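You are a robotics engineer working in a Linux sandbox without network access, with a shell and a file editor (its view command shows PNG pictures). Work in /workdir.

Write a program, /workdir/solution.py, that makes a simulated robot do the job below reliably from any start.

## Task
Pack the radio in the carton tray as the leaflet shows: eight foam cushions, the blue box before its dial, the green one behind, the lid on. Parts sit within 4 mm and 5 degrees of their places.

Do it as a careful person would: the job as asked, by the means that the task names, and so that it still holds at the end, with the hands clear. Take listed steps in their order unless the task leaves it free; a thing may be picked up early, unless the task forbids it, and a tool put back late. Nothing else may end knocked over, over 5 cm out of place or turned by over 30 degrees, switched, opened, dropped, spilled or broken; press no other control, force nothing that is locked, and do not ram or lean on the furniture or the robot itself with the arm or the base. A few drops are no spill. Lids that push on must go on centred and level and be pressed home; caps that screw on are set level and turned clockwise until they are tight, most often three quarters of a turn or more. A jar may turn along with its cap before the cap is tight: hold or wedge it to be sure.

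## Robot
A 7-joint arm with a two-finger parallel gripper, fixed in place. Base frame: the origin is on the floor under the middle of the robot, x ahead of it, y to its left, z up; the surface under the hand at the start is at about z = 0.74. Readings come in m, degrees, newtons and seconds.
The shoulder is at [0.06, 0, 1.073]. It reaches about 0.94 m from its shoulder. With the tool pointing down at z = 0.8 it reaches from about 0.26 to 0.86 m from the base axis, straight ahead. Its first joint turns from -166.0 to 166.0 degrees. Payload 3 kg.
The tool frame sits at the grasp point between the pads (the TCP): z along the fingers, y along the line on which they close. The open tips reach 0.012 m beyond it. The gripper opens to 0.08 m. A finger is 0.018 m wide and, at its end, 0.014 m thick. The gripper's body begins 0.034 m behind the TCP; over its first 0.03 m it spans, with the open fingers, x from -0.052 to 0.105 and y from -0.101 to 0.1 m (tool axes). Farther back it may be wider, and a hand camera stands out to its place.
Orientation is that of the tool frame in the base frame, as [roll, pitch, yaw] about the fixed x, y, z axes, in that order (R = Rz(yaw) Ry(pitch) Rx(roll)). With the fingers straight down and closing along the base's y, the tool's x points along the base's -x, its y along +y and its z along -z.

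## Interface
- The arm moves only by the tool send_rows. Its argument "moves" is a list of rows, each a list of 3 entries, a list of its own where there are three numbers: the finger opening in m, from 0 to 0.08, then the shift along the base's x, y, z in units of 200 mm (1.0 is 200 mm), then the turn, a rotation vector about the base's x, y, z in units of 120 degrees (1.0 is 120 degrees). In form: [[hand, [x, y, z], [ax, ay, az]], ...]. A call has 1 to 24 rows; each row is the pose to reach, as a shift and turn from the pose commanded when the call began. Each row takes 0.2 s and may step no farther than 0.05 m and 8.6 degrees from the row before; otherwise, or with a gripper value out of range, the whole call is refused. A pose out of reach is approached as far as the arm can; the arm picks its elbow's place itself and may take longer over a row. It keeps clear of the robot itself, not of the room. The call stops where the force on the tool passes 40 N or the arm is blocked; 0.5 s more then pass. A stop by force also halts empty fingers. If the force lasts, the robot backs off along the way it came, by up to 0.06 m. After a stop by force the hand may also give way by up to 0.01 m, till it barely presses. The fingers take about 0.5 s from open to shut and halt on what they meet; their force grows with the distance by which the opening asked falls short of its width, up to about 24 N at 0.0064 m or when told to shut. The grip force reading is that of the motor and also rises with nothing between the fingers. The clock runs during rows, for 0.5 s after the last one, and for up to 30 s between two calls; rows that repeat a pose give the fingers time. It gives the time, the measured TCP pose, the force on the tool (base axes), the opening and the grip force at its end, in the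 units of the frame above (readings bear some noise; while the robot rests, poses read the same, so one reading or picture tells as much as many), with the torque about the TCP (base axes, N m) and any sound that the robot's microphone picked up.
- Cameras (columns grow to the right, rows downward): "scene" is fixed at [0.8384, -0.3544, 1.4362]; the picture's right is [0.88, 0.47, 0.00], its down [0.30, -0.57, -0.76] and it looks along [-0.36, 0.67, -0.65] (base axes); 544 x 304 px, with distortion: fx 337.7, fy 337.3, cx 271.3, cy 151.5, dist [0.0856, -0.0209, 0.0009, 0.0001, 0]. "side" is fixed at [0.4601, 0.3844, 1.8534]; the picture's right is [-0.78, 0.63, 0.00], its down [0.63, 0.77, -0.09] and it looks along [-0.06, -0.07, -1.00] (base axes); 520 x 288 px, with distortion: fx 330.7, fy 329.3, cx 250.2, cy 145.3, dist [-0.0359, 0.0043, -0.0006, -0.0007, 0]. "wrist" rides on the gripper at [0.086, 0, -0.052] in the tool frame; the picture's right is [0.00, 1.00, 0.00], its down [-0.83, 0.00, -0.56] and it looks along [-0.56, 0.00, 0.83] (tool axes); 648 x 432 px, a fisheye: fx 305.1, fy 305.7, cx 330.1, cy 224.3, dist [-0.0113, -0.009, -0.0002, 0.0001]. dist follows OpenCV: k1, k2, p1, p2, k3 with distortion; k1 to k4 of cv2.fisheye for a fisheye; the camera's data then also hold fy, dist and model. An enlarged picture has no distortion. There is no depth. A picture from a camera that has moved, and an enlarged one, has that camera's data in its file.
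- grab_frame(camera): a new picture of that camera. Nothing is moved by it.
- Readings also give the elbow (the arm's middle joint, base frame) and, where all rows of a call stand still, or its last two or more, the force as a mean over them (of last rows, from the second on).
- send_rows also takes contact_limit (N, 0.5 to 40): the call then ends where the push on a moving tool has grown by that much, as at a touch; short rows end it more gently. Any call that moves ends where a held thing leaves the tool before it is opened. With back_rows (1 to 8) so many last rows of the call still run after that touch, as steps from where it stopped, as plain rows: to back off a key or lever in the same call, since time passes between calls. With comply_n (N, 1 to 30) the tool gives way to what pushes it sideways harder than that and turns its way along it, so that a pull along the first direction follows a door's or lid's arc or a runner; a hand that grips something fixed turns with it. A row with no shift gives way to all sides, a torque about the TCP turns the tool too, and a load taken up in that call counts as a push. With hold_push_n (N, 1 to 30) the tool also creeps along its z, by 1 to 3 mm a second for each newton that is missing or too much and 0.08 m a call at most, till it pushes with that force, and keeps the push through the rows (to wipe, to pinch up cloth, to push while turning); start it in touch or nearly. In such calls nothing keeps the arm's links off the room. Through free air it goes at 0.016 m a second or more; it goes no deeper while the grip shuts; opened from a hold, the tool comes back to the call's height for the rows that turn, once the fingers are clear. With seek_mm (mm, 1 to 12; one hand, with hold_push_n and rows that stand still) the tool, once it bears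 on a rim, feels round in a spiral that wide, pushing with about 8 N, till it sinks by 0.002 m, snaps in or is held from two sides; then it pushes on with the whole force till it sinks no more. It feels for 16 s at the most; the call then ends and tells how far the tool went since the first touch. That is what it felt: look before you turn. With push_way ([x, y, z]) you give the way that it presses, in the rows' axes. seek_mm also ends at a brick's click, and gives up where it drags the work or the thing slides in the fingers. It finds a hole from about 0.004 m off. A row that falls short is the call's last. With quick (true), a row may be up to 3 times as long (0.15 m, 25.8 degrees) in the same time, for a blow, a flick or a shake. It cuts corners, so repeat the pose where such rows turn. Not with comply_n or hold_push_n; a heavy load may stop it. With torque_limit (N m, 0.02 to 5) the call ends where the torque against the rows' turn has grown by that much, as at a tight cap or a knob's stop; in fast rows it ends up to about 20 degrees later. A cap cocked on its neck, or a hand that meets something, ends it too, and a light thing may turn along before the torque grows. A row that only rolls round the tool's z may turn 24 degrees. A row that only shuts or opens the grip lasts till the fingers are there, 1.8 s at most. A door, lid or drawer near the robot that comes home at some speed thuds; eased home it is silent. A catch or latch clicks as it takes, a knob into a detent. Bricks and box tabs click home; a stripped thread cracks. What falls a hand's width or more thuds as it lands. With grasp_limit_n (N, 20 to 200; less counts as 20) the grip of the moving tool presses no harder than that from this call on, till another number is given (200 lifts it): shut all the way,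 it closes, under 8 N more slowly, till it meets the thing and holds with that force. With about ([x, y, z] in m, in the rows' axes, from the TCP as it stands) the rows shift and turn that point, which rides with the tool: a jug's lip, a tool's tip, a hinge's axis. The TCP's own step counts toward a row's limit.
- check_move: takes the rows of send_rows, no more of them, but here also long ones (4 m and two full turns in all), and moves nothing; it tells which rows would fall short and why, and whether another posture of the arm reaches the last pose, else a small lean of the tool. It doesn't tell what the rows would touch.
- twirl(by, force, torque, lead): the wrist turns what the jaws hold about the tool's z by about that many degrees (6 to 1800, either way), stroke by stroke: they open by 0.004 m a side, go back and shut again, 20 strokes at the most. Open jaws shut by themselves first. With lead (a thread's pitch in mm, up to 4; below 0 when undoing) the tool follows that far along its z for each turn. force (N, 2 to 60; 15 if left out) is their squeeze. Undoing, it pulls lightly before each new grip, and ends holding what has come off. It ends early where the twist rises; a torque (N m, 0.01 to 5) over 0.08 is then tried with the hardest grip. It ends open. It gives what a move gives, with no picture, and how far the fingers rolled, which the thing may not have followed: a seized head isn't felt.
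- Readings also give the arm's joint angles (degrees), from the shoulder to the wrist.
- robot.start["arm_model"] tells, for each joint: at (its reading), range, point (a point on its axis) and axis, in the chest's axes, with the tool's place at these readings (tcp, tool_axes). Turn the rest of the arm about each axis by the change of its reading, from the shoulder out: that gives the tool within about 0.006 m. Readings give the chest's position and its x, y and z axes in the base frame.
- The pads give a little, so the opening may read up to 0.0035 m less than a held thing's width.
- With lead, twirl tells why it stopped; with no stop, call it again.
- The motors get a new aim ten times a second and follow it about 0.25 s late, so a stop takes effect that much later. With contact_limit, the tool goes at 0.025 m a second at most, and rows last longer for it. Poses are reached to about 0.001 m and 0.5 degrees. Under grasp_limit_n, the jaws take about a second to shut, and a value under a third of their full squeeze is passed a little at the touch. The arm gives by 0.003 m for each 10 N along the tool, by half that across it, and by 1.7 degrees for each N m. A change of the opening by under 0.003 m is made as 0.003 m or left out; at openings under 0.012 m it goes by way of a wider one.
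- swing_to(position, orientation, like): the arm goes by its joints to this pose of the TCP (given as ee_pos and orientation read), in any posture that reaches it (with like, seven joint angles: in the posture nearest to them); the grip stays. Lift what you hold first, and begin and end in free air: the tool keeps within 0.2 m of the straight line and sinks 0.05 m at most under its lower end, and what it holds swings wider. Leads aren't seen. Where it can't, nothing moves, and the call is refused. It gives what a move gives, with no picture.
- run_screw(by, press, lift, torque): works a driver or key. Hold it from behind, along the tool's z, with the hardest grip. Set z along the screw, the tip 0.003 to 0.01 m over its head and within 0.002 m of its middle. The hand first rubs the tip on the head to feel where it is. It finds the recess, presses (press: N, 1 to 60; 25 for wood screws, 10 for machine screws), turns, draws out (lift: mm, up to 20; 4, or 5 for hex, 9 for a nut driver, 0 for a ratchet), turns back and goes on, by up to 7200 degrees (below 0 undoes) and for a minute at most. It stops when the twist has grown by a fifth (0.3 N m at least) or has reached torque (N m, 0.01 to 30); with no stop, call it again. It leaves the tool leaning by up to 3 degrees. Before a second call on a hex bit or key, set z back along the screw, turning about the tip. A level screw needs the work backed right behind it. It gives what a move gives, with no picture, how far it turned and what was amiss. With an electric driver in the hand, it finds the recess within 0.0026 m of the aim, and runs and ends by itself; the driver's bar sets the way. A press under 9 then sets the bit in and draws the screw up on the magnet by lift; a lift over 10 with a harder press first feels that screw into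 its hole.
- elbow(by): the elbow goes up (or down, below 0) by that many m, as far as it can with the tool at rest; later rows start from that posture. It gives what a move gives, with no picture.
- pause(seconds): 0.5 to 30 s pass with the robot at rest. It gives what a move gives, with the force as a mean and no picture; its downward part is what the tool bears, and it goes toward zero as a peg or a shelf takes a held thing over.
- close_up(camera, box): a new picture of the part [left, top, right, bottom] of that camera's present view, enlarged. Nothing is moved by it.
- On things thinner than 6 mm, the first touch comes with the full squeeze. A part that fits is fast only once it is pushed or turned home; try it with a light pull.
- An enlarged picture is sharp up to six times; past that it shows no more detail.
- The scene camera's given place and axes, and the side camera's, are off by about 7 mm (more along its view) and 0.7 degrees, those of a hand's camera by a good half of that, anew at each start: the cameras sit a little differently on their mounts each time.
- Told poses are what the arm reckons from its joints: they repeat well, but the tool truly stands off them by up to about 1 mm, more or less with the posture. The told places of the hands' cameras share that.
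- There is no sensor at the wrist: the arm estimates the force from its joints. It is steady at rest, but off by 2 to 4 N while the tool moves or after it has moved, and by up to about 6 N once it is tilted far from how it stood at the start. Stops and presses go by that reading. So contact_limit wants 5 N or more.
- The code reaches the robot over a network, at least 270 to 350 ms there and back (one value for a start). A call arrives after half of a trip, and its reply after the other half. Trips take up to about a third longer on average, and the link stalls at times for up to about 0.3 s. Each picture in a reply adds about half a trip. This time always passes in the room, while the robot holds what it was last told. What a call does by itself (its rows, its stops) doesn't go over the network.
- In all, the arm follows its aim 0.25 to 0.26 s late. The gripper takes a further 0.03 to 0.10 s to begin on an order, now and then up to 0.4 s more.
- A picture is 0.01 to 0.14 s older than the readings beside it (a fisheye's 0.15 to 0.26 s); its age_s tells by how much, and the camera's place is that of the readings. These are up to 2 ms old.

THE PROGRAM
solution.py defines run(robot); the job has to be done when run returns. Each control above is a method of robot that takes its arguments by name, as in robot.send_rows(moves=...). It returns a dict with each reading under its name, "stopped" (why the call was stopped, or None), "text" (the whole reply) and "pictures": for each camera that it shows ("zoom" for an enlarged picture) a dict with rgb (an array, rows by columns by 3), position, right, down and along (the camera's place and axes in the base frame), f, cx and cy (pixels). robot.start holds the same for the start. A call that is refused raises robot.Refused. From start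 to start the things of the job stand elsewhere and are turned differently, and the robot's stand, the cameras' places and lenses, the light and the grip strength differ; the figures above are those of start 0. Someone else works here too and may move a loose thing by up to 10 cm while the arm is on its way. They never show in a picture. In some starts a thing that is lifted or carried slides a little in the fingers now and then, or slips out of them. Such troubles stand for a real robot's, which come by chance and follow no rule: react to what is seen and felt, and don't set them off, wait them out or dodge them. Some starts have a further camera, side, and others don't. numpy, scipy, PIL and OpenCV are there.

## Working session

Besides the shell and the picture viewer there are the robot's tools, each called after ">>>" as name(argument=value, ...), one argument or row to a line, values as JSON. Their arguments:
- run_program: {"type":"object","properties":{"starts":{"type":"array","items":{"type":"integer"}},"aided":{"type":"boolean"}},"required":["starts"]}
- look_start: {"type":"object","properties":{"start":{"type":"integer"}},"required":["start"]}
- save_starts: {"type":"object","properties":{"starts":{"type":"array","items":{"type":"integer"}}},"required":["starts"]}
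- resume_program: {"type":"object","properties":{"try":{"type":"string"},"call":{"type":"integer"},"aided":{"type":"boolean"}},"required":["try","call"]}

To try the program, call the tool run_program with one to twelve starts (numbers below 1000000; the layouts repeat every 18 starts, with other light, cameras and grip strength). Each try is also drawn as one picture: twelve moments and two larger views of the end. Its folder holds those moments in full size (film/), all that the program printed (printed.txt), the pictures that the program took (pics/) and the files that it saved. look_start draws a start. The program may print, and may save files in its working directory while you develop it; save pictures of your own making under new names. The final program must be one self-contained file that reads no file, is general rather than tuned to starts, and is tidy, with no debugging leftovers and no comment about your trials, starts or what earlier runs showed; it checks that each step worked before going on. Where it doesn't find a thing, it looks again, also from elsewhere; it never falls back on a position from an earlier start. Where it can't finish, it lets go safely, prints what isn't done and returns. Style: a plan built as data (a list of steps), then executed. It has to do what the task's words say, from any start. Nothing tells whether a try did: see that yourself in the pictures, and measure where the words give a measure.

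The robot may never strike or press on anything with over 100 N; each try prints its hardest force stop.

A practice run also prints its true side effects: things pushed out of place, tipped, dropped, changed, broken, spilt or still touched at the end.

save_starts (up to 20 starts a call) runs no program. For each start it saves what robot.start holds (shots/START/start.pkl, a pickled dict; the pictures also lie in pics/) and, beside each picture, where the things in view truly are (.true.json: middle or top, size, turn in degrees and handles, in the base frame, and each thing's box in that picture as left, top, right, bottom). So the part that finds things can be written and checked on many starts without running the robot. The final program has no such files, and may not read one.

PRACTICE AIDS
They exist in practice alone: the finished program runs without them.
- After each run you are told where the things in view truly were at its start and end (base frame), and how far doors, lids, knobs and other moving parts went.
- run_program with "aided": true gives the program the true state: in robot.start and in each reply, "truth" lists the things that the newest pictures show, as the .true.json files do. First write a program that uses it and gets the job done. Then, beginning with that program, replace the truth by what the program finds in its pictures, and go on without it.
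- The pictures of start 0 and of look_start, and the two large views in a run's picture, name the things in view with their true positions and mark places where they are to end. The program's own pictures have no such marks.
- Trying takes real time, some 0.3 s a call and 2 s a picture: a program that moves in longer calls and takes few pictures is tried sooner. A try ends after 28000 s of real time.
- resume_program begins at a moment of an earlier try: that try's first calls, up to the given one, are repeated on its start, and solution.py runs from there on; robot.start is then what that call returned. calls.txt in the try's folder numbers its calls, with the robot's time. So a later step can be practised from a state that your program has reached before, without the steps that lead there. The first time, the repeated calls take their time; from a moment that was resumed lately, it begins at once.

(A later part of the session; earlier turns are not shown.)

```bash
# aside of its seat and is then slid home. A box that is held deep slides the last bit between the fingers.
Hold = namedtuple("Hold", "tips heading width opening offset", defaults=[None])
HOLDS = {
    LOW_CAP: [Hold((10, -19, 35), 0, 18, 32, (3.5, 0, -1.5)), Hold((-19, 10, 35), 90, 18, 32, (0, 3.5, -1.5))],
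    HIGH_CAP: [Hold((2, 0, 41), 0, 56, 68, (-3.5, -8.5, 1.5)), Hold((0, 2, 41), 90, 56, 68, (-8.5, -3.5, 1.5))],
    RADIO: [Hold((0, 0, 93), 0, 16, 34, (0, 0, -1.5))],
    LID: [Hold((0, 0, 30), 0, 16.5, 36, (0, 0, -3))],
    **dict.fromkeys(BOXES, [Hold((0, 0, 97), 0, 15, 27, (0, 0, 13)), Hold((0, 0, 111), 0, 15, 27, (0, 0, -1))]),
}
# Holds on an edge, by which a part that has fallen over is stood up again.
EDGE_HOLDS = {
    LOW_CAP: [Hold((-19, 0, 32), 0, 56, 68), Hold((0, -19, 32), 90, 56, 68)],
    HIGH_CAP: [Hold((19, 0, 32), 0, 56, 68), Hold((0, 19, 32), 90, 56, 68)],
    **dict.fromkeys(BOXES, [Hold((0, 9, 85), 90, 76, 80), Hold((26, 0, 92), 0, 15, 36)]),
}
PITCHES = np.arange(-35, 36, 5) * DEG
EDGE_PITCHES = np.arange(-65, 66, 5) * DEG
HOVER = 0.05
SOFT_GRIP, FULL_GRIP = 20, 200

# A seat's place is x, y, z and yaw on its base part; on the way down, the robot looks at each of the heights.
Seat = namedtuple("Seat", "shape base place heights")
# A way to take a part as that shape: the shape's pose in the part's frame, and the tool's pose in the shape's.
Choice = namedtuple("Choice", "shape stance hold grip")


def grip_pose(hold, flip, pitch):
    """The tool's pose in the part's frame, with the fingertips' lowest edge where the hold has it."""
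    rise = 12 * MM * np.cos(pitch) + 9 * MM * abs(np.sin(pitch))
    return tool_at(np.multiply(hold.tips, MM) + (0, 0, rise), hold.heading * DEG + flip, pitch)


def backed_off(tool, distance):
    """The pose from which the tool comes down as steeply as it can without its pads sweeping sideways."""
    return pose(distance * unit(np.array([0, 0, 1]) - tool[2, 1] * tool[:3, 1])) @ tool


def awkwardness(tools):
    return sum(lean_of(tool) + abs(wrist_turn(tool) + 30 * DEG) / 20 for tool in tools) / DEG


class Packer:
    def __init__(self, robot, shapes):
        self.scene = Scene(robot, shapes)
        self.arm = self.scene.arm
        self.seated = {}
        self.vacated = []
        self.dial_known = False

    def packed(self, shape):
        return next(part for part in self.scene.pack if part.shape is shape)

    def seat_pose(self, seat, offset=(0, 0, 0)):
        x, y, z, yaw = seat.place
        return self.packed(seat.base).pose @ upright(x * MM, y * MM, z * MM, yaw * DEG) @ pose(np.multiply(offset, MM))

    def is_in_the_way(self, part):
        return self.packed(TRAY).spans(part.middle, 10 * MM)

    def has_room(self, tool, hold, but=None):
        return (all(reachable(raised(tool, height)) for height in (0, 0.14))
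                and self.scene.is_clear([tool], hold.opening * MM, 1.5 * MM, 0.5 * MM, but=but))

    def choices(self, part, shape, holds, pitches, but=None):
        """The ways in which the hand can take the part where it is."""
        for stance, hold, flip, pitch in itertools.product(stances(part, shape), holds, (0, np.pi), pitches):
            grip = grip_pose(hold, flip, pitch)
            if self.has_room(stance @ grip, hold, but):
                yield Choice(shape, inv(part.pose) @ stance, hold, grip)

    def choose(self, part, seat, but=None):
        """The deepest and most upright way to take the part with which the hand can also seat it, if any."""
        def ends(choice):
            return part.pose @ choice.stance @ choice.grip, self.seat_pose(seat, choice.hold.offset) @ choice.grip

        choices = sorted(self.choices(part, seat.shape, HOLDS[seat.shape], PITCHES, but),
                         key=lambda choice: (choice.hold.tips[2], awkwardness(ends(choice))))
        return next((choice for choice in choices if self.has_room(ends(choice)[1], choice.hold, but or part)), None)

    def free_places(self, shape, but=None):
        """Poses for a part of that shape where others have stood, the roomiest first."""
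        others = self.scene.standing(but)
        for old in sorted(self.vacated, key=lambda old: -min(norm(old.middle - part.middle) for part in others)):
            for turn in np.arange(0, 360, 15) * DEG:
                new = Part(shape, old.pose @ upright(0, 0, 0, turn))
                if old.spans(new.outline, 12 * MM).all() and not touches(new.outline, others, 10 * MM, 0):
                    yield new

    def rearrange(self, part, shape, seat=None):
        """Sets the part down elsewhere as that shape, and so that it can go on to the seat. Tells whether it tried."""
        choices = (list(self.choices(part, shape, HOLDS.get(shape, []), PITCHES))
                   or list(self.choices(part, shape, EDGE_HOLDS.get(shape, []), EDGE_PITCHES)))
        options = []
        for rank, new in enumerate(self.free_places(shape, part)):
            for choice in choices:
                ends = part.pose @ choice.stance @ choice.grip, new.pose @ choice.grip
                if reachable(ends[1]):
                    options.append((awkwardness(ends) + rank / 8, new, choice))
        leads_on = functools.cache(lambda new: not seat or self.choose(new, seat, but=part))
        for _, new, choice in sorted(options, key=lambda option: option[0]):
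            if self.has_room(new.pose @ choice.grip, choice.hold, part) and leads_on(new):
                if self.pick(part, choice):
                    self.set_down(new.pose, choice.hold)
                return True
        return False

    def drag_closer(self, part):
        """Draws a flat part that is too far off towards the robot with the fingertips. Tells whether it tried."""
        scene, arm = self.scene, self.arm
        obstacles = scene.standing(part) + scene.racks
        options = []
        for slant, distance in itertools.product(np.arange(-45, 46, 15) * DEG, np.arange(0.03, 0.101, 0.01)):
            way = apply(upright(0, 0, 0, bearing(part.middle) + slant), (-1, 0, 0))
            if not any(touches(part.outline + share * distance * way, obstacles, 6 * MM, 0) for share in (0.5, 1)):
                options.append((distance * np.cos(slant), distance, way))
        options.sort(key=lambda option: -option[0])
        for (_, distance, way), pitch in itertools.product(options, np.arange(0, -26, -5) * DEG):
            inset = min((part.shape.size[:2] / 2 - 15 * MM) / (abs(way @ part.pose[:3, :2]) + 1e-6))
            top = apply(part.pose, (0, 0, part.shape.size[2])) + inset * way
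            tool = grip_pose(Hold(top / MM, 0, 0, 0), bearing(top), pitch)
            if reachable(raised(tool, 0.03)) and reachable(tool) and scene.is_clear([raised(tool, 3 * MM)], 0, MM, 0):
                arm.opening = 0
                if scene.travel(raised(tool, 0.02)) and not arm.move(raised(tool, -8 * MM), touch=6):
                    pressed = raised(arm.aim, -2 * MM)
                    arm.move(pressed, pose(distance * way) @ pressed, step=0.008, free=False)
                    part.pose = pose(distance * way) @ part.pose
                arm.opening = WIDE_OPEN / 2
                arm.move(raised(arm.aim, 0.03))
                return True
        return False

    def pick(self, part, choice):
        """Takes a last look from just over the part, grips and lifts it. Tells whether it is held."""
        scene, arm, hold = self.scene, self.arm, choice.hold
        arm.opening = hold.opening * MM
        if not scene.travel(backed_off(part.pose @ choice.stance @ choice.grip, HOVER)):
            return False
        found = fit(scene.look(), [part], scene.standing(part), CLOSELY)
        if found.score < GOOD_SCORE:
            return False
        part.pose = found.parts[0].pose
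        taken = Part(choice.shape, part.pose @ choice.stance)
        grasp = taken.pose @ choice.grip
        if arm.move(backed_off(grasp, HOVER / 2)) and arm.move(grasp, touch=8):
            arm.set_fingers(0, grasp_limit_n=SOFT_GRIP if part.shape.soft else FULL_GRIP)
            if 0.35 < arm.width / MM / hold.width < 1.2:
                scene.loose.remove(part)
                scene.held, scene.grip, scene.grip_width = taken, inv(taken.pose) @ arm.tool, hold.width * MM
                self.note_vacated(part)
                arm.move(raised(arm.aim, 0.035), step=0.012, free=False)
                return True
        arm.set_fingers(hold.opening * MM)
        arm.move(backed_off(arm.aim, HOVER))
        return False

    def note_vacated(self, part):
        """A box leaves its rack behind; any other part leaves a level place on which to set things down."""
        if part.shape in BOXES and sum(rack.shape is RACK for rack in self.scene.racks) < len(BOXES):
            self.scene.racks.append(Part(RACK, raised(part.pose, -2 * MM)))
        elif lean_of(part.pose) < DEG and part.pose[2, 3] < BOARD_Z + 2 * MM and not self.is_in_the_way(part):
            self.vacated.append(part)

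    def look_at_held(self):
        """The view of the held part, after its pose in the fingers was updated; none if it isn't seen in them."""
        if self.arm.width < 4 * MM:
            raise Dropped
        views = self.scene.look()
        return views if self.scene.see_held(views) else []

    def lower(self, seat, hold):
        """Takes the held part down to its seat, looking at it and at the pack on the way. Tells if it got there."""
        scene, arm = self.scene, self.arm
        *aside, bottom = hold.offset

        def tool_for(height):
            return self.seat_pose(seat, (*aside, height)) @ scene.grip

        scene.travel(tool_for(seat.heights[0]))
        for height, next_height in zip(seat.heights, (*seat.heights[1:], bottom)):
            views = self.look_at_held()
            if not views:
                break
            if seat.shape is not LID:
                scene.see_group(views, scene.pack, (UNMOVED, LEVEL))
            if not (arm.move(tool_for(height), free=False) and arm.move(tool_for(next_height), touch=6, free=False)):
                break
        if arm.width < 4 * MM:
            raise Dropped
        if arm.tool[2, 3] < tool_for(bottom + 7)[2, 3]:
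            return True
        arm.move(raised(arm.aim, tool_for(seat.heights[0])[2, 3] - arm.aim[2, 3]), step=0.02, free=False)
        return False

    def settle(self, seat, hold):
        """Brings the lowered part home and eases the grip."""
        scene, arm = self.scene, self.arm

        def tool_for(along, across):
            tool = self.seat_pose(seat, (across, along, 0) if hold.heading else (along, across, 0)) @ scene.grip
            return raised(tool, arm.aim[2, 3] - tool[2, 3])

        if seat.shape is LOW_CAP:
            arm.move(tool_for(-2, -2), step=0.002, free=False)
        elif seat.shape is HIGH_CAP:
            # The wall's inner face, 10 mm from the middle, is kept at the radio while the foam swells.
            widths = np.linspace(arm.width / MM, 48, 7)
            tools = [tool_for(-0.5, -10 * (1 - width / hold.width)) for width in widths]
            arm.move(tools[0], step=0.001, free=False)
            arm.send(np.repeat(tools[1:], 4, axis=0), np.repeat(widths[1:] * MM, 4))
            arm.move(tool_for(2.5, -1.4), step=0.001, free=False)
            arm.send([arm.aim] * 12, np.repeat([52, 56, 62], 4) * MM)
            arm.move(tool_for(2.5, 3.8), tool_for(2.5, 0), step=0.001, free=False)
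        elif seat.shape in BOXES:
            arm.send([arm.aim] * 5, [(hold.width + 2) * MM] * 5)

    def let_go(self, hold):
        scene, arm = self.scene, self.arm
        arm.set_fingers(hold.opening * MM)
        part, scene.held = Part(scene.held.shape, arm.tool @ inv(scene.grip)), None
        arm.move(raised(arm.aim, HOVER), step=0.02)
        return part

    def set_down(self, place, hold):
        scene, arm = self.scene, self.arm
        scene.travel(raised(place @ scene.grip, HOVER))
        self.look_at_held()
        arm.move(raised(place @ scene.grip, HOVER / 2), free=False)
        arm.move(raised(place @ scene.grip, -3 * MM), touch=6, free=False)
        scene.loose.append(self.let_go(hold))

    def put_back(self, hold):
        """Sets the held part down on the nearest free place that the hand can take it to."""
        scene = self.scene
        places = [new.pose for new in self.free_places(scene.held.shape) if self.has_room(new.pose @ scene.grip, hold)]
        if not places:
            raise Trouble(f"there is no place to put the {scene.held.shape.name}")
        self.set_down(min(places, key=lambda place: norm(place @ scene.grip - self.arm.aim)), hold)

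    def seat_error(self, part, seat):
        """How far the part is off the seat, as a share of what is allowed."""
        errors = [inv(self.seat_pose(seat)) @ stance for stance in stances(part, seat.shape)]
        return min([max(norm(error[:3, 3]) / (3 * MM), norm(turn_of(error)) / (3.5 * DEG)) for error in errors])

    def is_seated(self, seat, views):
        """Whether the part is seen on its seat, or is hidden. Cushions are taken to sit just as their seats do."""
        part = self.seated[seat]
        found = fit(views, [part], self.scene.standing(part), LEVEL)
        if found.count < 30:
            return True
        if found.score < 0.5 or self.seat_error(found.parts[0], seat) > 1:
            return False
        if part.shape not in CAPS:
            part.pose = levelled(found.parts[0].pose, part.pose[2, 3])
        return True

    def review(self):
        """Looks over the pack. A part that isn't on its seat counts as loose again, as does one that covers it."""
        scene = self.scene
        views = scene.see_pack()
        if self.dial_known:
            scene.see_group(views, [part for part in scene.pack if part.shape in (RADIO, HIGH_CAP)], (CLOSELY, LEVEL))
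        seats = [seat for seat in self.seated if seat.base is (RADIO if self.dial_known else TRAY)]
        lost = [seat for seat in seats if not self.is_seated(seat, views) and not self.is_seated(
            seat, scene.look_round(self.seated[seat].middle, 0.22, yaw_of(self.seated[seat].pose)))]
        for seat in seats:
            if seat in lost or lost and seat.shape in (RADIO, LID):
                scene.pack.remove(self.seated[seat])
                scene.loose.append(self.seated.pop(seat))

    def clear_way(self, seat):
        """Takes other parts that lie loose on the pack off it."""
        for part in list(self.scene.loose):
            if self.is_in_the_way(part) and part.shape.name != seat.shape.name:
                part = self.scene.inspect(part)
                if part and not self.rearrange(part, part.shape):
                    raise Trouble(f"the {part.shape.name} can't be taken off the pack")
                return False
        return True

    def fill(self, seat):
        """One try at filling the seat; a part that can't go there from where it is gets a better place instead."""
        scene = self.scene

        def order(part):
            grippable = any(self.choices(part, part.shape, HOLDS.get(part.shape, []), PITCHES))
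            return (not self.is_in_the_way(part), part.shape is not seat.shape, not grippable,
                    norm(part.middle - self.seat_pose(seat)[:3, 3]))

        part = scene.locate(seat.shape.name, order)
        if self.seat_error(part, seat) < 1 and seat.shape not in CAPS:
            scene.loose.remove(part)
        else:
            choice = self.choose(part, seat)
            if not choice:
                if not (self.rearrange(part, seat.shape, seat) or seat.shape in CAPS and self.rearrange(part, part.shape)
                        or part.shape.size[2] < 0.03 and self.drag_closer(part)):
                    raise Trouble(f"the {part.shape.name} can't be gripped where it is")
                return
            if not self.pick(part, choice):
                return
            if not any(self.lower(seat, choice.hold) for _ in range(1 if seat.shape is LID else 2)):
                self.put_back(choice.hold)
                self.review()
                return
            self.settle(seat, choice.hold)
            self.let_go(choice.hold)
        self.seated[seat] = Part(seat.shape, self.seat_pose(seat))
        scene.pack.append(self.seated[seat])
        self.review()

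    def pack(self, seat):
        try:
            if self.clear_way(seat):
                self.fill(seat)
        except Dropped:
            self.scene.held = None
            self.arm.opening = WIDE_OPEN / 2
            self.scene.search_round(self.arm.tool[:3, 3])
            self.review()

    def find_tray(self):
        self.scene.begin()

    def find_dial(self):
        """Turns the radio's frame so that its dial, the long side that isn't red, faces along -y."""
        scene, radio = self.scene, self.packed(RADIO)
        panel = np.mgrid[-65:65:27j, -55.5:-55.5:1j, 45:80:8j].reshape(3, -1).T * MM
        sides = sorted((radio.pose @ upright(0, 0, 0, turn) for turn in (0, np.pi)),
                       key=lambda side: norm(apply(side, panel.mean(axis=0)) - SHOULDER))
        for distance, side in itertools.product((0.27, 0.22, 0.33), sides):
            points = apply(side, panel)
            headings = yaw_of(side) + np.array([90, 70, 110, 50, 130]) * DEG
            for view in scene.look_at(points.mean(axis=0), distance, headings, (-10, 0)):
                red_share = np.mean(hue_of(sample(view.rgb, view.project(points)))[:, 0] > 0.22)
                if fit([view], scene.pack, scene.loose, CLOSELY).score > GOOD_SCORE and not 0.08 < red_share < 0.3:
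                    radio.pose = side @ upright(0, 0, 0, np.pi * (red_share > 0.08))
                    self.dial_known = True
                    return
        self.review()

    def has_tray(self):
        return bool(self.scene.pack)

    def knows_dial(self):
        return self.dial_known

    def is_filled(self, seat):
        return seat in self.seated

    def withdraw(self):
        """Sets down what is still held, right where the hand is, and lifts the hand clear."""
        if self.scene.held:
            self.arm.move(raised(self.arm.aim, BOARD_Z + 10 * MM - self.arm.aim[2, 3]), touch=6, free=False)
            self.arm.set_fingers(min(self.scene.grip_width + 12 * MM, WIDE_OPEN))
        self.arm.move(raised(self.arm.aim, max(1.0 - self.arm.aim[2, 3], 0)))


# ---------------------------------------------------------------- the plan

Step = namedtuple("Step", "name action check arguments", defaults=[()])
CORNERS = [(-1, -1, 0), (1, -1, 90), (1, 1, 180), (-1, 1, 270)]
MOST_TRIES = 10


def packing(name, *seat):
    return Step(name, Packer.pack, Packer.is_filled, (Seat(*seat),))


PLAN = [
    Step("find the tray", Packer.find_tray, Packer.has_tray),
    *[packing(f"low cushion {number}", LOW_CAP, TRAY, (71 * x, 46 * y, 3.7, yaw), (37,))
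      for number, (x, y, yaw) in enumerate(CORNERS, 1)],
    packing("radio", RADIO, TRAY, (0, 0, 21.7, 0), (46,)),
    Step("find the dial", Packer.find_dial, Packer.knows_dial),
    packing("blue box", BLUE_BOX, RADIO, (0, -64.5, -18, 0), (116, 38)),
    packing("green box", GREEN_BOX, RADIO, (0, 64.5, -18, 180), (116, 38)),
    *[packing(f"high cushion {number}", HIGH_CAP, RADIO, (70.1 * x, 45.1 * y, 52, yaw), (46,))
      for number, (x, y, yaw) in enumerate(CORNERS, 1)],
    packing("lid", LID, RADIO, (0, 0, 85.5, 0), (42,)),
]


def run(robot):
    """Works at the first step that isn't done, again if its check fails or a later one undoes it."""
    packer = Packer(robot, [TRAY] + [seat.shape for step in PLAN for seat in step.arguments])
    tries = Counter()
    try:
        while left := [step for step in PLAN if not step.check(packer, *step.arguments)]:
            step = left[0]
            tries[step] += 1
            if tries[step] > MOST_TRIES:
                raise Trouble(f"the step '{step.name}' keeps failing")
            step.action(packer, *step.arguments)
    except (Trouble, robot.Refused) as trouble:
        print(f"Stopped because {trouble}. Not done:", ", ".join(step.name for step in left))
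    packer.withdraw()
E
python3 - <<'E'
p='/workdir/src/30_vision.py'; s=open(p).read()
s=s.replace('''def spot(view, shape, count):
    """Likely poses of such a part on the table, found by its top face in a picture redrawn as from above."""''','''def spot(view, shape, count, ground=TABLE_Z + 5 * MM):
    """Likely poses of such a part at that height, found by its top face in a picture redrawn as from above."""''')
s=s.replace("level = TABLE_Z + 5 * MM + shape.size[2]","level = ground + shape.size[2]").replace("upright(x[peak], y[peak], level - shape.size[2], best_yaw[peak])","upright(x[peak], y[peak], ground, best_yaw[peak])")
open(p,'w').write(s)
E
cat > dev/hook.py <<'E'


# ======== development hooks
import time as _time, pickle as _pickle, traceback as _tb, sys as _sys
np.set_printoptions(precision=1, suppress=True, linewidth=200)
_LOG = open('log.txt', 'w'); _S = {'n': 0, 'truth': [], 'calls': 0, 't': 0, 'views': [], 'k': 0}
def _log(*a):
    print(f"[{_S['calls']} {_S['t']:.0f}s]", *a, file=_LOG, flush=True)
_KIND = {'shallow carton tray': 'tray', 'red table radio': 'radio', 'blue lead box': 'blue box', 'green aerial box': 'green box', 'carton lid with a handle': 'lid', 'foam cushion cap': 'cushion'}
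_ALL = SHAPES + [RACK]
_NAMES = dict(zip(_ALL, 'tray radio lid low high blue green blueflat blueedge greenflat greenedge rack'.split())); _SH = {v: k for k, v in _NAMES.items()}
_short = _NAMES.get
def _pk(P): return [(_NAMES[p.shape], p.pose.copy()) for p in P]
def _up(L): return [Part(_SH[n], p) for n, p in L]
def _d(a, b):
    e = inv(b) @ a
    return f"{e[:3, 3] / MM}{turn_of(e) / DEG}"
def _vs(part, views):
    L = [x for v in views for x in v.rec['truth'] if _KIND.get(x['name']) == part.shape.name]
    if not L or abs(np.linalg.det(part.pose) - 1) > 1e-3: return ''
    c = apply(part.pose, (0, 0, part.shape.blocks[:, 1, 2].max() / 2))
    x = min(L, key=lambda x: norm(c - x['centre']))
    return f"vs {(c - x['centre']) / MM} yaw {wrap(yaw_of(part.pose) - x['yaw'] * DEG, np.pi / 2) / DEG:.1f} tilt {lean_of(part.pose) / DEG:.1f}/{x['tilt']}"
class _Robot:
    def __init__(self, robot):
        self._r = robot; self.start = robot.start; self.Refused = robot.Refused
    def __getattr__(self, name):
        def call(**k):
            if name == 'send_rows' and _S.get('meddle'): k = _S['meddle'](self, k)
            r = getattr(self._r, name)(**k); _S['calls'] += 1; _S['t'] = r.get('t', _S['t'])
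            if name == 'elbow' or (name == 'send_rows' and abs(r['joint angles'][2]) > 70): _log(name, 'JOINTS', r['joint angles'], r['elbow'])
            if 'out of reach' in r['text'] and name == 'send_rows': _log('SHORT', r['ee_pos'], [l for l in r['text'].split('\n') if 'out of reach' in l])
            if name == 'grab_frame': _S['truth'] = r.get('truth') or []
            elif r.get('stopped') or 'heard' in r['text'] or 'ound' in r['text']:
                _log('STOP', (r.get('stopped') or '').split(';')[0].replace('the force on the tool changed by as much as was asked','touch').replace('stopped in ',''), np.array(r['ee_pos']) * 1000, 'F', r['contact_force'], 'w', r['gripper_width'], *[l for l in r['text'].split('\n') if 'ound' in l or 'heard' in l])
            return r
        return call
_view_init = View.__init__
def _vi(self, picture, opening, mount, skew):
    _view_init(self, picture, opening, mount, skew); _S['n'] += 1; self.n = _S['n']; sc = _S.get('scene')
    self.rec = dict(n=self.n, call=_S['calls'], pic={k: v for k, v in picture.items() if k != 'rgb'}, png=cv2.imencode('.png', picture['rgb'])[1], opening=opening, mount=mount, skew=skew, truth=_S['truth'], fits=[], standing=_pk(sc.standing()) if sc else [], who=_sys._getframe(3).f_code.co_name)
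    _S['views'].append(self.rec)
View.__init__ = _vi
def _noting(name, skip):
    old = globals()[name]
    def new(views, parts, others, spread, *frame):
        f = old(views, parts, others, spread, *frame); fr = _sys._getframe(1)
        while fr.f_code.co_name.startswith('<'): fr = fr.f_back
        who = fr.f_code.co_name
        if who not in skip and views:
            parts = parts if isinstance(parts, list) else [parts]
            for v in views: v.rec['fits'].append(dict(who=who, parts=_pk(parts), others=_pk(others), spread=spread, frame=frame, found=_pk(f.parts), score=f.score, views=[v.n for v in views]))
            _log(f"  v{'+'.join(str(v.n) for v in views)} {who} {_short(f.parts[0].shape)}x{len(parts)} {f.score:.2f}/{f.count} moved", _d(f.parts[0].pose, parts[0].pose) if not frame else f"{f.change[:3] / MM}{f.change[3:6] / DEG}", _vs(f.parts[0], views))
        return f
    globals()[name] = new
_noting('fit', ('recognise', 'calibrate', 'fit_warily', 'find_pack', 'find_fallen')); _noting('recognise', ('discover', 'find_fallen')); _noting('fit_warily', ())
def _wrapm(cls, name, after, before=None):
    if not hasattr(cls, name): return
    old = getattr(cls, name)
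    def new(self, *a, **k):
        if before: before(self, *a)
        r = old(self, *a, **k)
        if after and not k.get('but'): after(self, r, *a)
        return r
    setattr(cls, name, new)
_wrapm(Scene, 'discover', lambda s, r, *a: _log('discover', len(s.loose), [(_short(p.shape), (p.middle * 1000).round().astype(int).tolist()) for p in s.loose[-2:]], 'missing', dict(s.missing())))
_wrapm(Scene, 'begin', lambda s, r: _log('skew', s.skew[:3, 3] / MM, turn_of(s.skew) / DEG))
_wrapm(Arm, 'set_fingers', lambda s, r, o: o or _log(f'fingers {o * 1000:.0f} -> {s.width * 1000:.1f} F {s.force}'))
_wrapm(Packer, 'choose', lambda s, r, part, seat: _log('CHOOSE', _short(part.shape), seat.place, r and (r.hold.tips, f"head {wrist_turn(part.pose @ r.stance @ r.grip) / DEG:.0f} pitch {np.arcsin(r.grip[2, 0]) / DEG:.0f}")))
_wrapm(Packer, 'is_seated', lambda s, r, seat, views: r or _log('SEATED False', _short(seat.shape), seat.place))
_wrapm(Packer, 'lower', lambda s, r, seat, hold: _log('lower', r, _d(s.arm.tool @ inv(s.scene.grip), s.seat_pose(seat, hold.offset)), s.arm.force))
_wrapm(Packer, 'drag_closer', lambda s, r, p: _log('DRAGGED', r, p.pose[:3, 3] * 1000))
_wrapm(Packer, 'rearrange', lambda s, r, p, shape, *a: _log('REARRANGE', r, _short(p.shape), '->', _short(shape), s.scene.loose[-1].middle * 1000))
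_wrapm(Packer, 'set_down', None, lambda s, place, hold: _log('SETDOWN', place[:3, 3] * 1000, hold.tips, f"lean {lean_of(place @ s.scene.grip) / DEG:.0f} head {wrist_turn(place @ s.scene.grip) / DEG:.0f}"))
_wrapm(Scene, 'find_pack', lambda s, r, v: _log('FINDPACK', s.pack[0].middle * 1000))
def _err(s, r, *a):
    if _sys._getframe(2).f_code.co_name == 'lower': _log('  err', (s.tool[:3, 3] - a[-1][:3, 3]) / MM, turn_of(s.tool @ inv(a[-1])) / DEG)
_wrapm(Arm, 'move', _err)
def _near(s, r, place):
    _log('NEAR', (place * 1000).round(), [(x['name'][:6], (np.array(x['centre']) * 1000).round().astype(int).tolist(), x['tilt']) for x in _S['truth'] if norm(np.array(x['centre'][:2]) - place[:2]) < 0.13 and 'board' not in x['name']])
_wrapm(Scene, 'search_round', _near)
_wrapm(Scene, 'look', lambda s, r: _S.update(scene=s))
_SEATS = {st.arguments[0]: n for n, st in enumerate(PLAN) if st.arguments}
def _save(packer, name):
    sc = packer.scene; _S['k'] += 1
    _pickle.dump(dict(call=_S['calls'], mount=sc.mount, skew=sc.skew, loose=_pk(sc.loose), pack=_pk(sc.pack), racks=_pk(sc.racks), vacated=_pk(packer.vacated), dial=packer.dial_known, arm={k: v for k, v in vars(sc.arm).items() if k != 'robot'}, seated=[(_SEATS[s], sc.pack.index(p)) for s, p in packer.seated.items()]), open(f"state{_S['k']}.pkl", 'wb'))
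    _log('STEP', _S['k'], name)
def _restore(packer, st):
    sc = packer.scene
    sc.mount, sc.skew, sc.loose, sc.pack, sc.racks, packer.vacated, packer.dial_known = st['mount'], st['skew'], _up(st['loose']), _up(st['pack']), _up(st['racks']), _up(st['vacated']), st['dial']
    vars(sc.arm).update(st['arm']); packer.seated = {PLAN[n].arguments[0]: sc.pack[i] for n, i in st['seated']}
_wrapm(Packer, '__init__', lambda s, r, *a: (_S.update(packer=s), _S.get('resume') and _restore(s, _S['resume'])))
def _wrap_step(step):
    def action(packer, *a):
        _save(packer, step.name)
        if step.name == _S.get('until'): raise Trouble('dev stop')
        _S['step'] = step.name
        return _S.get('override', {}).get(step.name, step.action)(packer, *a)
    return step._replace(action=action)
PLAN = [_wrap_step(step) for step in PLAN]
_run = run
def print(*a, file=None, **k):
    import builtins
    builtins.print(*a, file=file, **k)
    if file is None: _log('PRINT', *a)
def run(robot):
    t = _time.time()
    try:
        r = _Robot(robot)
        if robot.start['t'] > 1:
            _S['resume'] = _pickle.load(open(RESUME, 'rb')); r.start = dict(robot.start, **r.grab_frame(camera='wrist'))
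        _run(r)
    except Exception: _tb.print_exc(file=_LOG); print(_tb.format_exc()[-300:])
    _log('END real', round(_time.time() - t), 'cpu', round(_time.process_time()))
    _pickle.dump(_S['views'], open('views.pkl', 'wb'))
E
python3 - <<'E'
p='/workdir/dev/lib.py'; s=open(p).read()
s=s.replace("""        s=view.sight([p],[q for q in (others or parts) if q is not p])
        if not len(s.points): continue
        a=view.agreement(s)""","""        s=sights_of([view],[p],[q for q in (others or parts) if q is not p])
        if not s: continue
        s=s[0]; a=s.agreement()""")
s=s.replace("SH={s.name:s for s in list(globals().values()) if isinstance(s,Shape)}","SH=dict(zip('tray radio lid low high blue green blueflat blueedge greenflat greenedge rack'.split(),SHAPES+[RACK])); NAME={v:k for k,v in SH.items()}\nSH.update({'cushion that opens upward':LOW_CAP,'cushion that opens downward':HIGH_CAP,'blue box':BLUE_BOX,'green box':GREEN_BOX})")
open(p,'w').write(s)
E
cat > dev/state.py <<'E'
from lib import *
class FakeRobot:
    Refused=Exception
    def __init__(s): s.start=pickle.load(open('/workdir/shots/0/start.pkl','rb'))
def restore(path):
    st=pickle.load(open(path,'rb'))
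    pk=Packer(FakeRobot(),[TRAY]+[seat.shape for step in PLAN for seat in step.arguments]); sc=pk.scene
    sc.mount,sc.skew,sc.loose,sc.pack,sc.racks=st['mount'],st['skew'],P(st['loose']),P(st['pack']),P(st['racks']); vars(sc.arm).update(st['arm'])
    pk.vacated=P(st.get('vacated',[])); pk.dial_known=st.get('dial',False); pk.seated={PLAN[n].arguments[0]:sc.pack[i] for n,i in st['seated']}
    return pk
E
cat > dev/t10.py <<'E'
from state import *
import time
pk=restore('/workdir/runs/022_start16/state9.pkl'); sc=pk.scene
s1=P(pickle.load(open('/workdir/runs/022_start16/state1.pkl','rb'))['loose']); pk.vacated=[Part(p.shape,levelled(p.pose,.749)) for p in s1 if p.shape in (LOW_CAP,RADIO)]
seat=PLAN[9].arguments[0]
part=min((p for p in sc.loose if p.shape is HIGH_CAP),key=lambda p:norm(p.middle-pk.seat_pose(seat)[:3,3]))
def pick(part,c): print(' pick',c.hold,lean_of(part.pose@c.stance@c.grip)/DEG,wrist_turn(part.pose@c.stance@c.grip)/DEG); pk.c=c; return True
pk.pick=pick; pk.set_down=lambda p,h: print(' down',p[:3,3],lean_of(p@pk.c.grip)/DEG,wrist_turn(p@pk.c.grip)/DEG)
for name,f in dict(choose=lambda:pk.choose(part,seat),re=lambda:pk.rearrange(part,HIGH_CAP,seat)).items():
    t=time.time(); print(name,f(),time.time()-t)
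sc.loose.remove(part)
for sh,st in ((LOW_CAP,seat),(GREEN_LYING[0],PLAN[8].arguments[0]),(GREEN_LYING[1],PLAN[8].arguments[0])):
  for yaw in (0,100,200,290):
    q=Part(sh,upright(.4,.25,.74,yaw*DEG)); sc.loose.append(q); t=time.time()
    if sh in LYING: sc.pack=[p for p in sc.pack if p.shape is not GREEN_BOX]
    print(NAME[sh],yaw,len(stances(q,st.shape)),pk.rearrange(q,st.shape,st),round(time.time()-t,1)); sc.loose.remove(q)
E
./build.sh && python dev/t10.py
```

```text
1354 solution.py
choose None 0.13477492332458496
 pick Hold(tips=(0, 2, 41), heading=90, width=56, opening=68, offset=(-8.5, -3.5, 1.5)) 14.863501347301312 37.0046024125918
 down [0.7  0.13 0.75] 15.000000000000018 5.506792817436089
re True 0.38981080055236816
 pick Hold(tips=(19, 0, 32), heading=0, width=56, opening=68, offset=None) 25.000000000000004 -82.759250224496
 down [0.7  0.13 0.75] 65.0 94.29323218733715
low 0 3 True 0.3
 pick Hold(tips=(19, 0, 32), heading=0, width=56, opening=68, offset=None) 25.000000000000004 20.807237913383773
 down [0.7  0.13 0.75] 65.0 94.29323218733715
low 100 3 True 0.3
 pick Hold(tips=(19, 0, 32), heading=0, width=56, opening=68, offset=None) 24.999999999999975 119.30588999177125
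 down [0.7  0.13 0.75] 65.0 94.29323218733715
low 200 3 True 0.3
 pick Hold(tips=(0, 19, 32), heading=90, width=56, opening=68, offset=None) 25.000000000000004 -62.01113444040195
 down [0.7  0.13 0.75] 65.0 94.29323218733711
low 290 3 True 0.3
 pick Hold(tips=(0, 9, 85), heading=90, width=76, opening=80, offset=None) 34.99999999999998 4.610497370273025
 down [0.7  0.13 0.75] 55.00000000000001 -24.351231225141206
greenflat 0 2 True 0.5
greenflat 100 2 False 0.1
greenflat 200 2 False 0.1
 pick Hold(tips=(0, 9, 85), heading=90, width=76, opening=80, offset=None) 34.99999999999998 -59.951654609946736
 down [0.7  0.13 0.75] 55.00000000000001 -24.351231225141206
greenflat 290 2 True 0.5
 pick Hold(tips=(26, 0, 92), heading=0, width=15, opening=36, offset=None) 34.999999999999986 3.933090180212151
 down [0.7  0.13 0.75] 55.00000000000001 -23.80914654253752
greenedge 0 2 True 0.3
greenedge 100 2 False 0.1
 pick Hold(tips=(26, 0, 92), heading=0, width=15, opening=36, offset=None) 24.999999999999957 34.72642668111598
 down [0.7  0.13 0.75] 65.0 93.88332648523925
greenedge 200 2 True 0.5
 pick Hold(tips=(26, 0, 92), heading=0, width=15, opening=36, offset=None) 34.999999999999986 -59.72987966583289
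 down [0.7  0.13 0.75] 55.00000000000001 -23.80914654253752
greenedge 290 2 True 0.3
```

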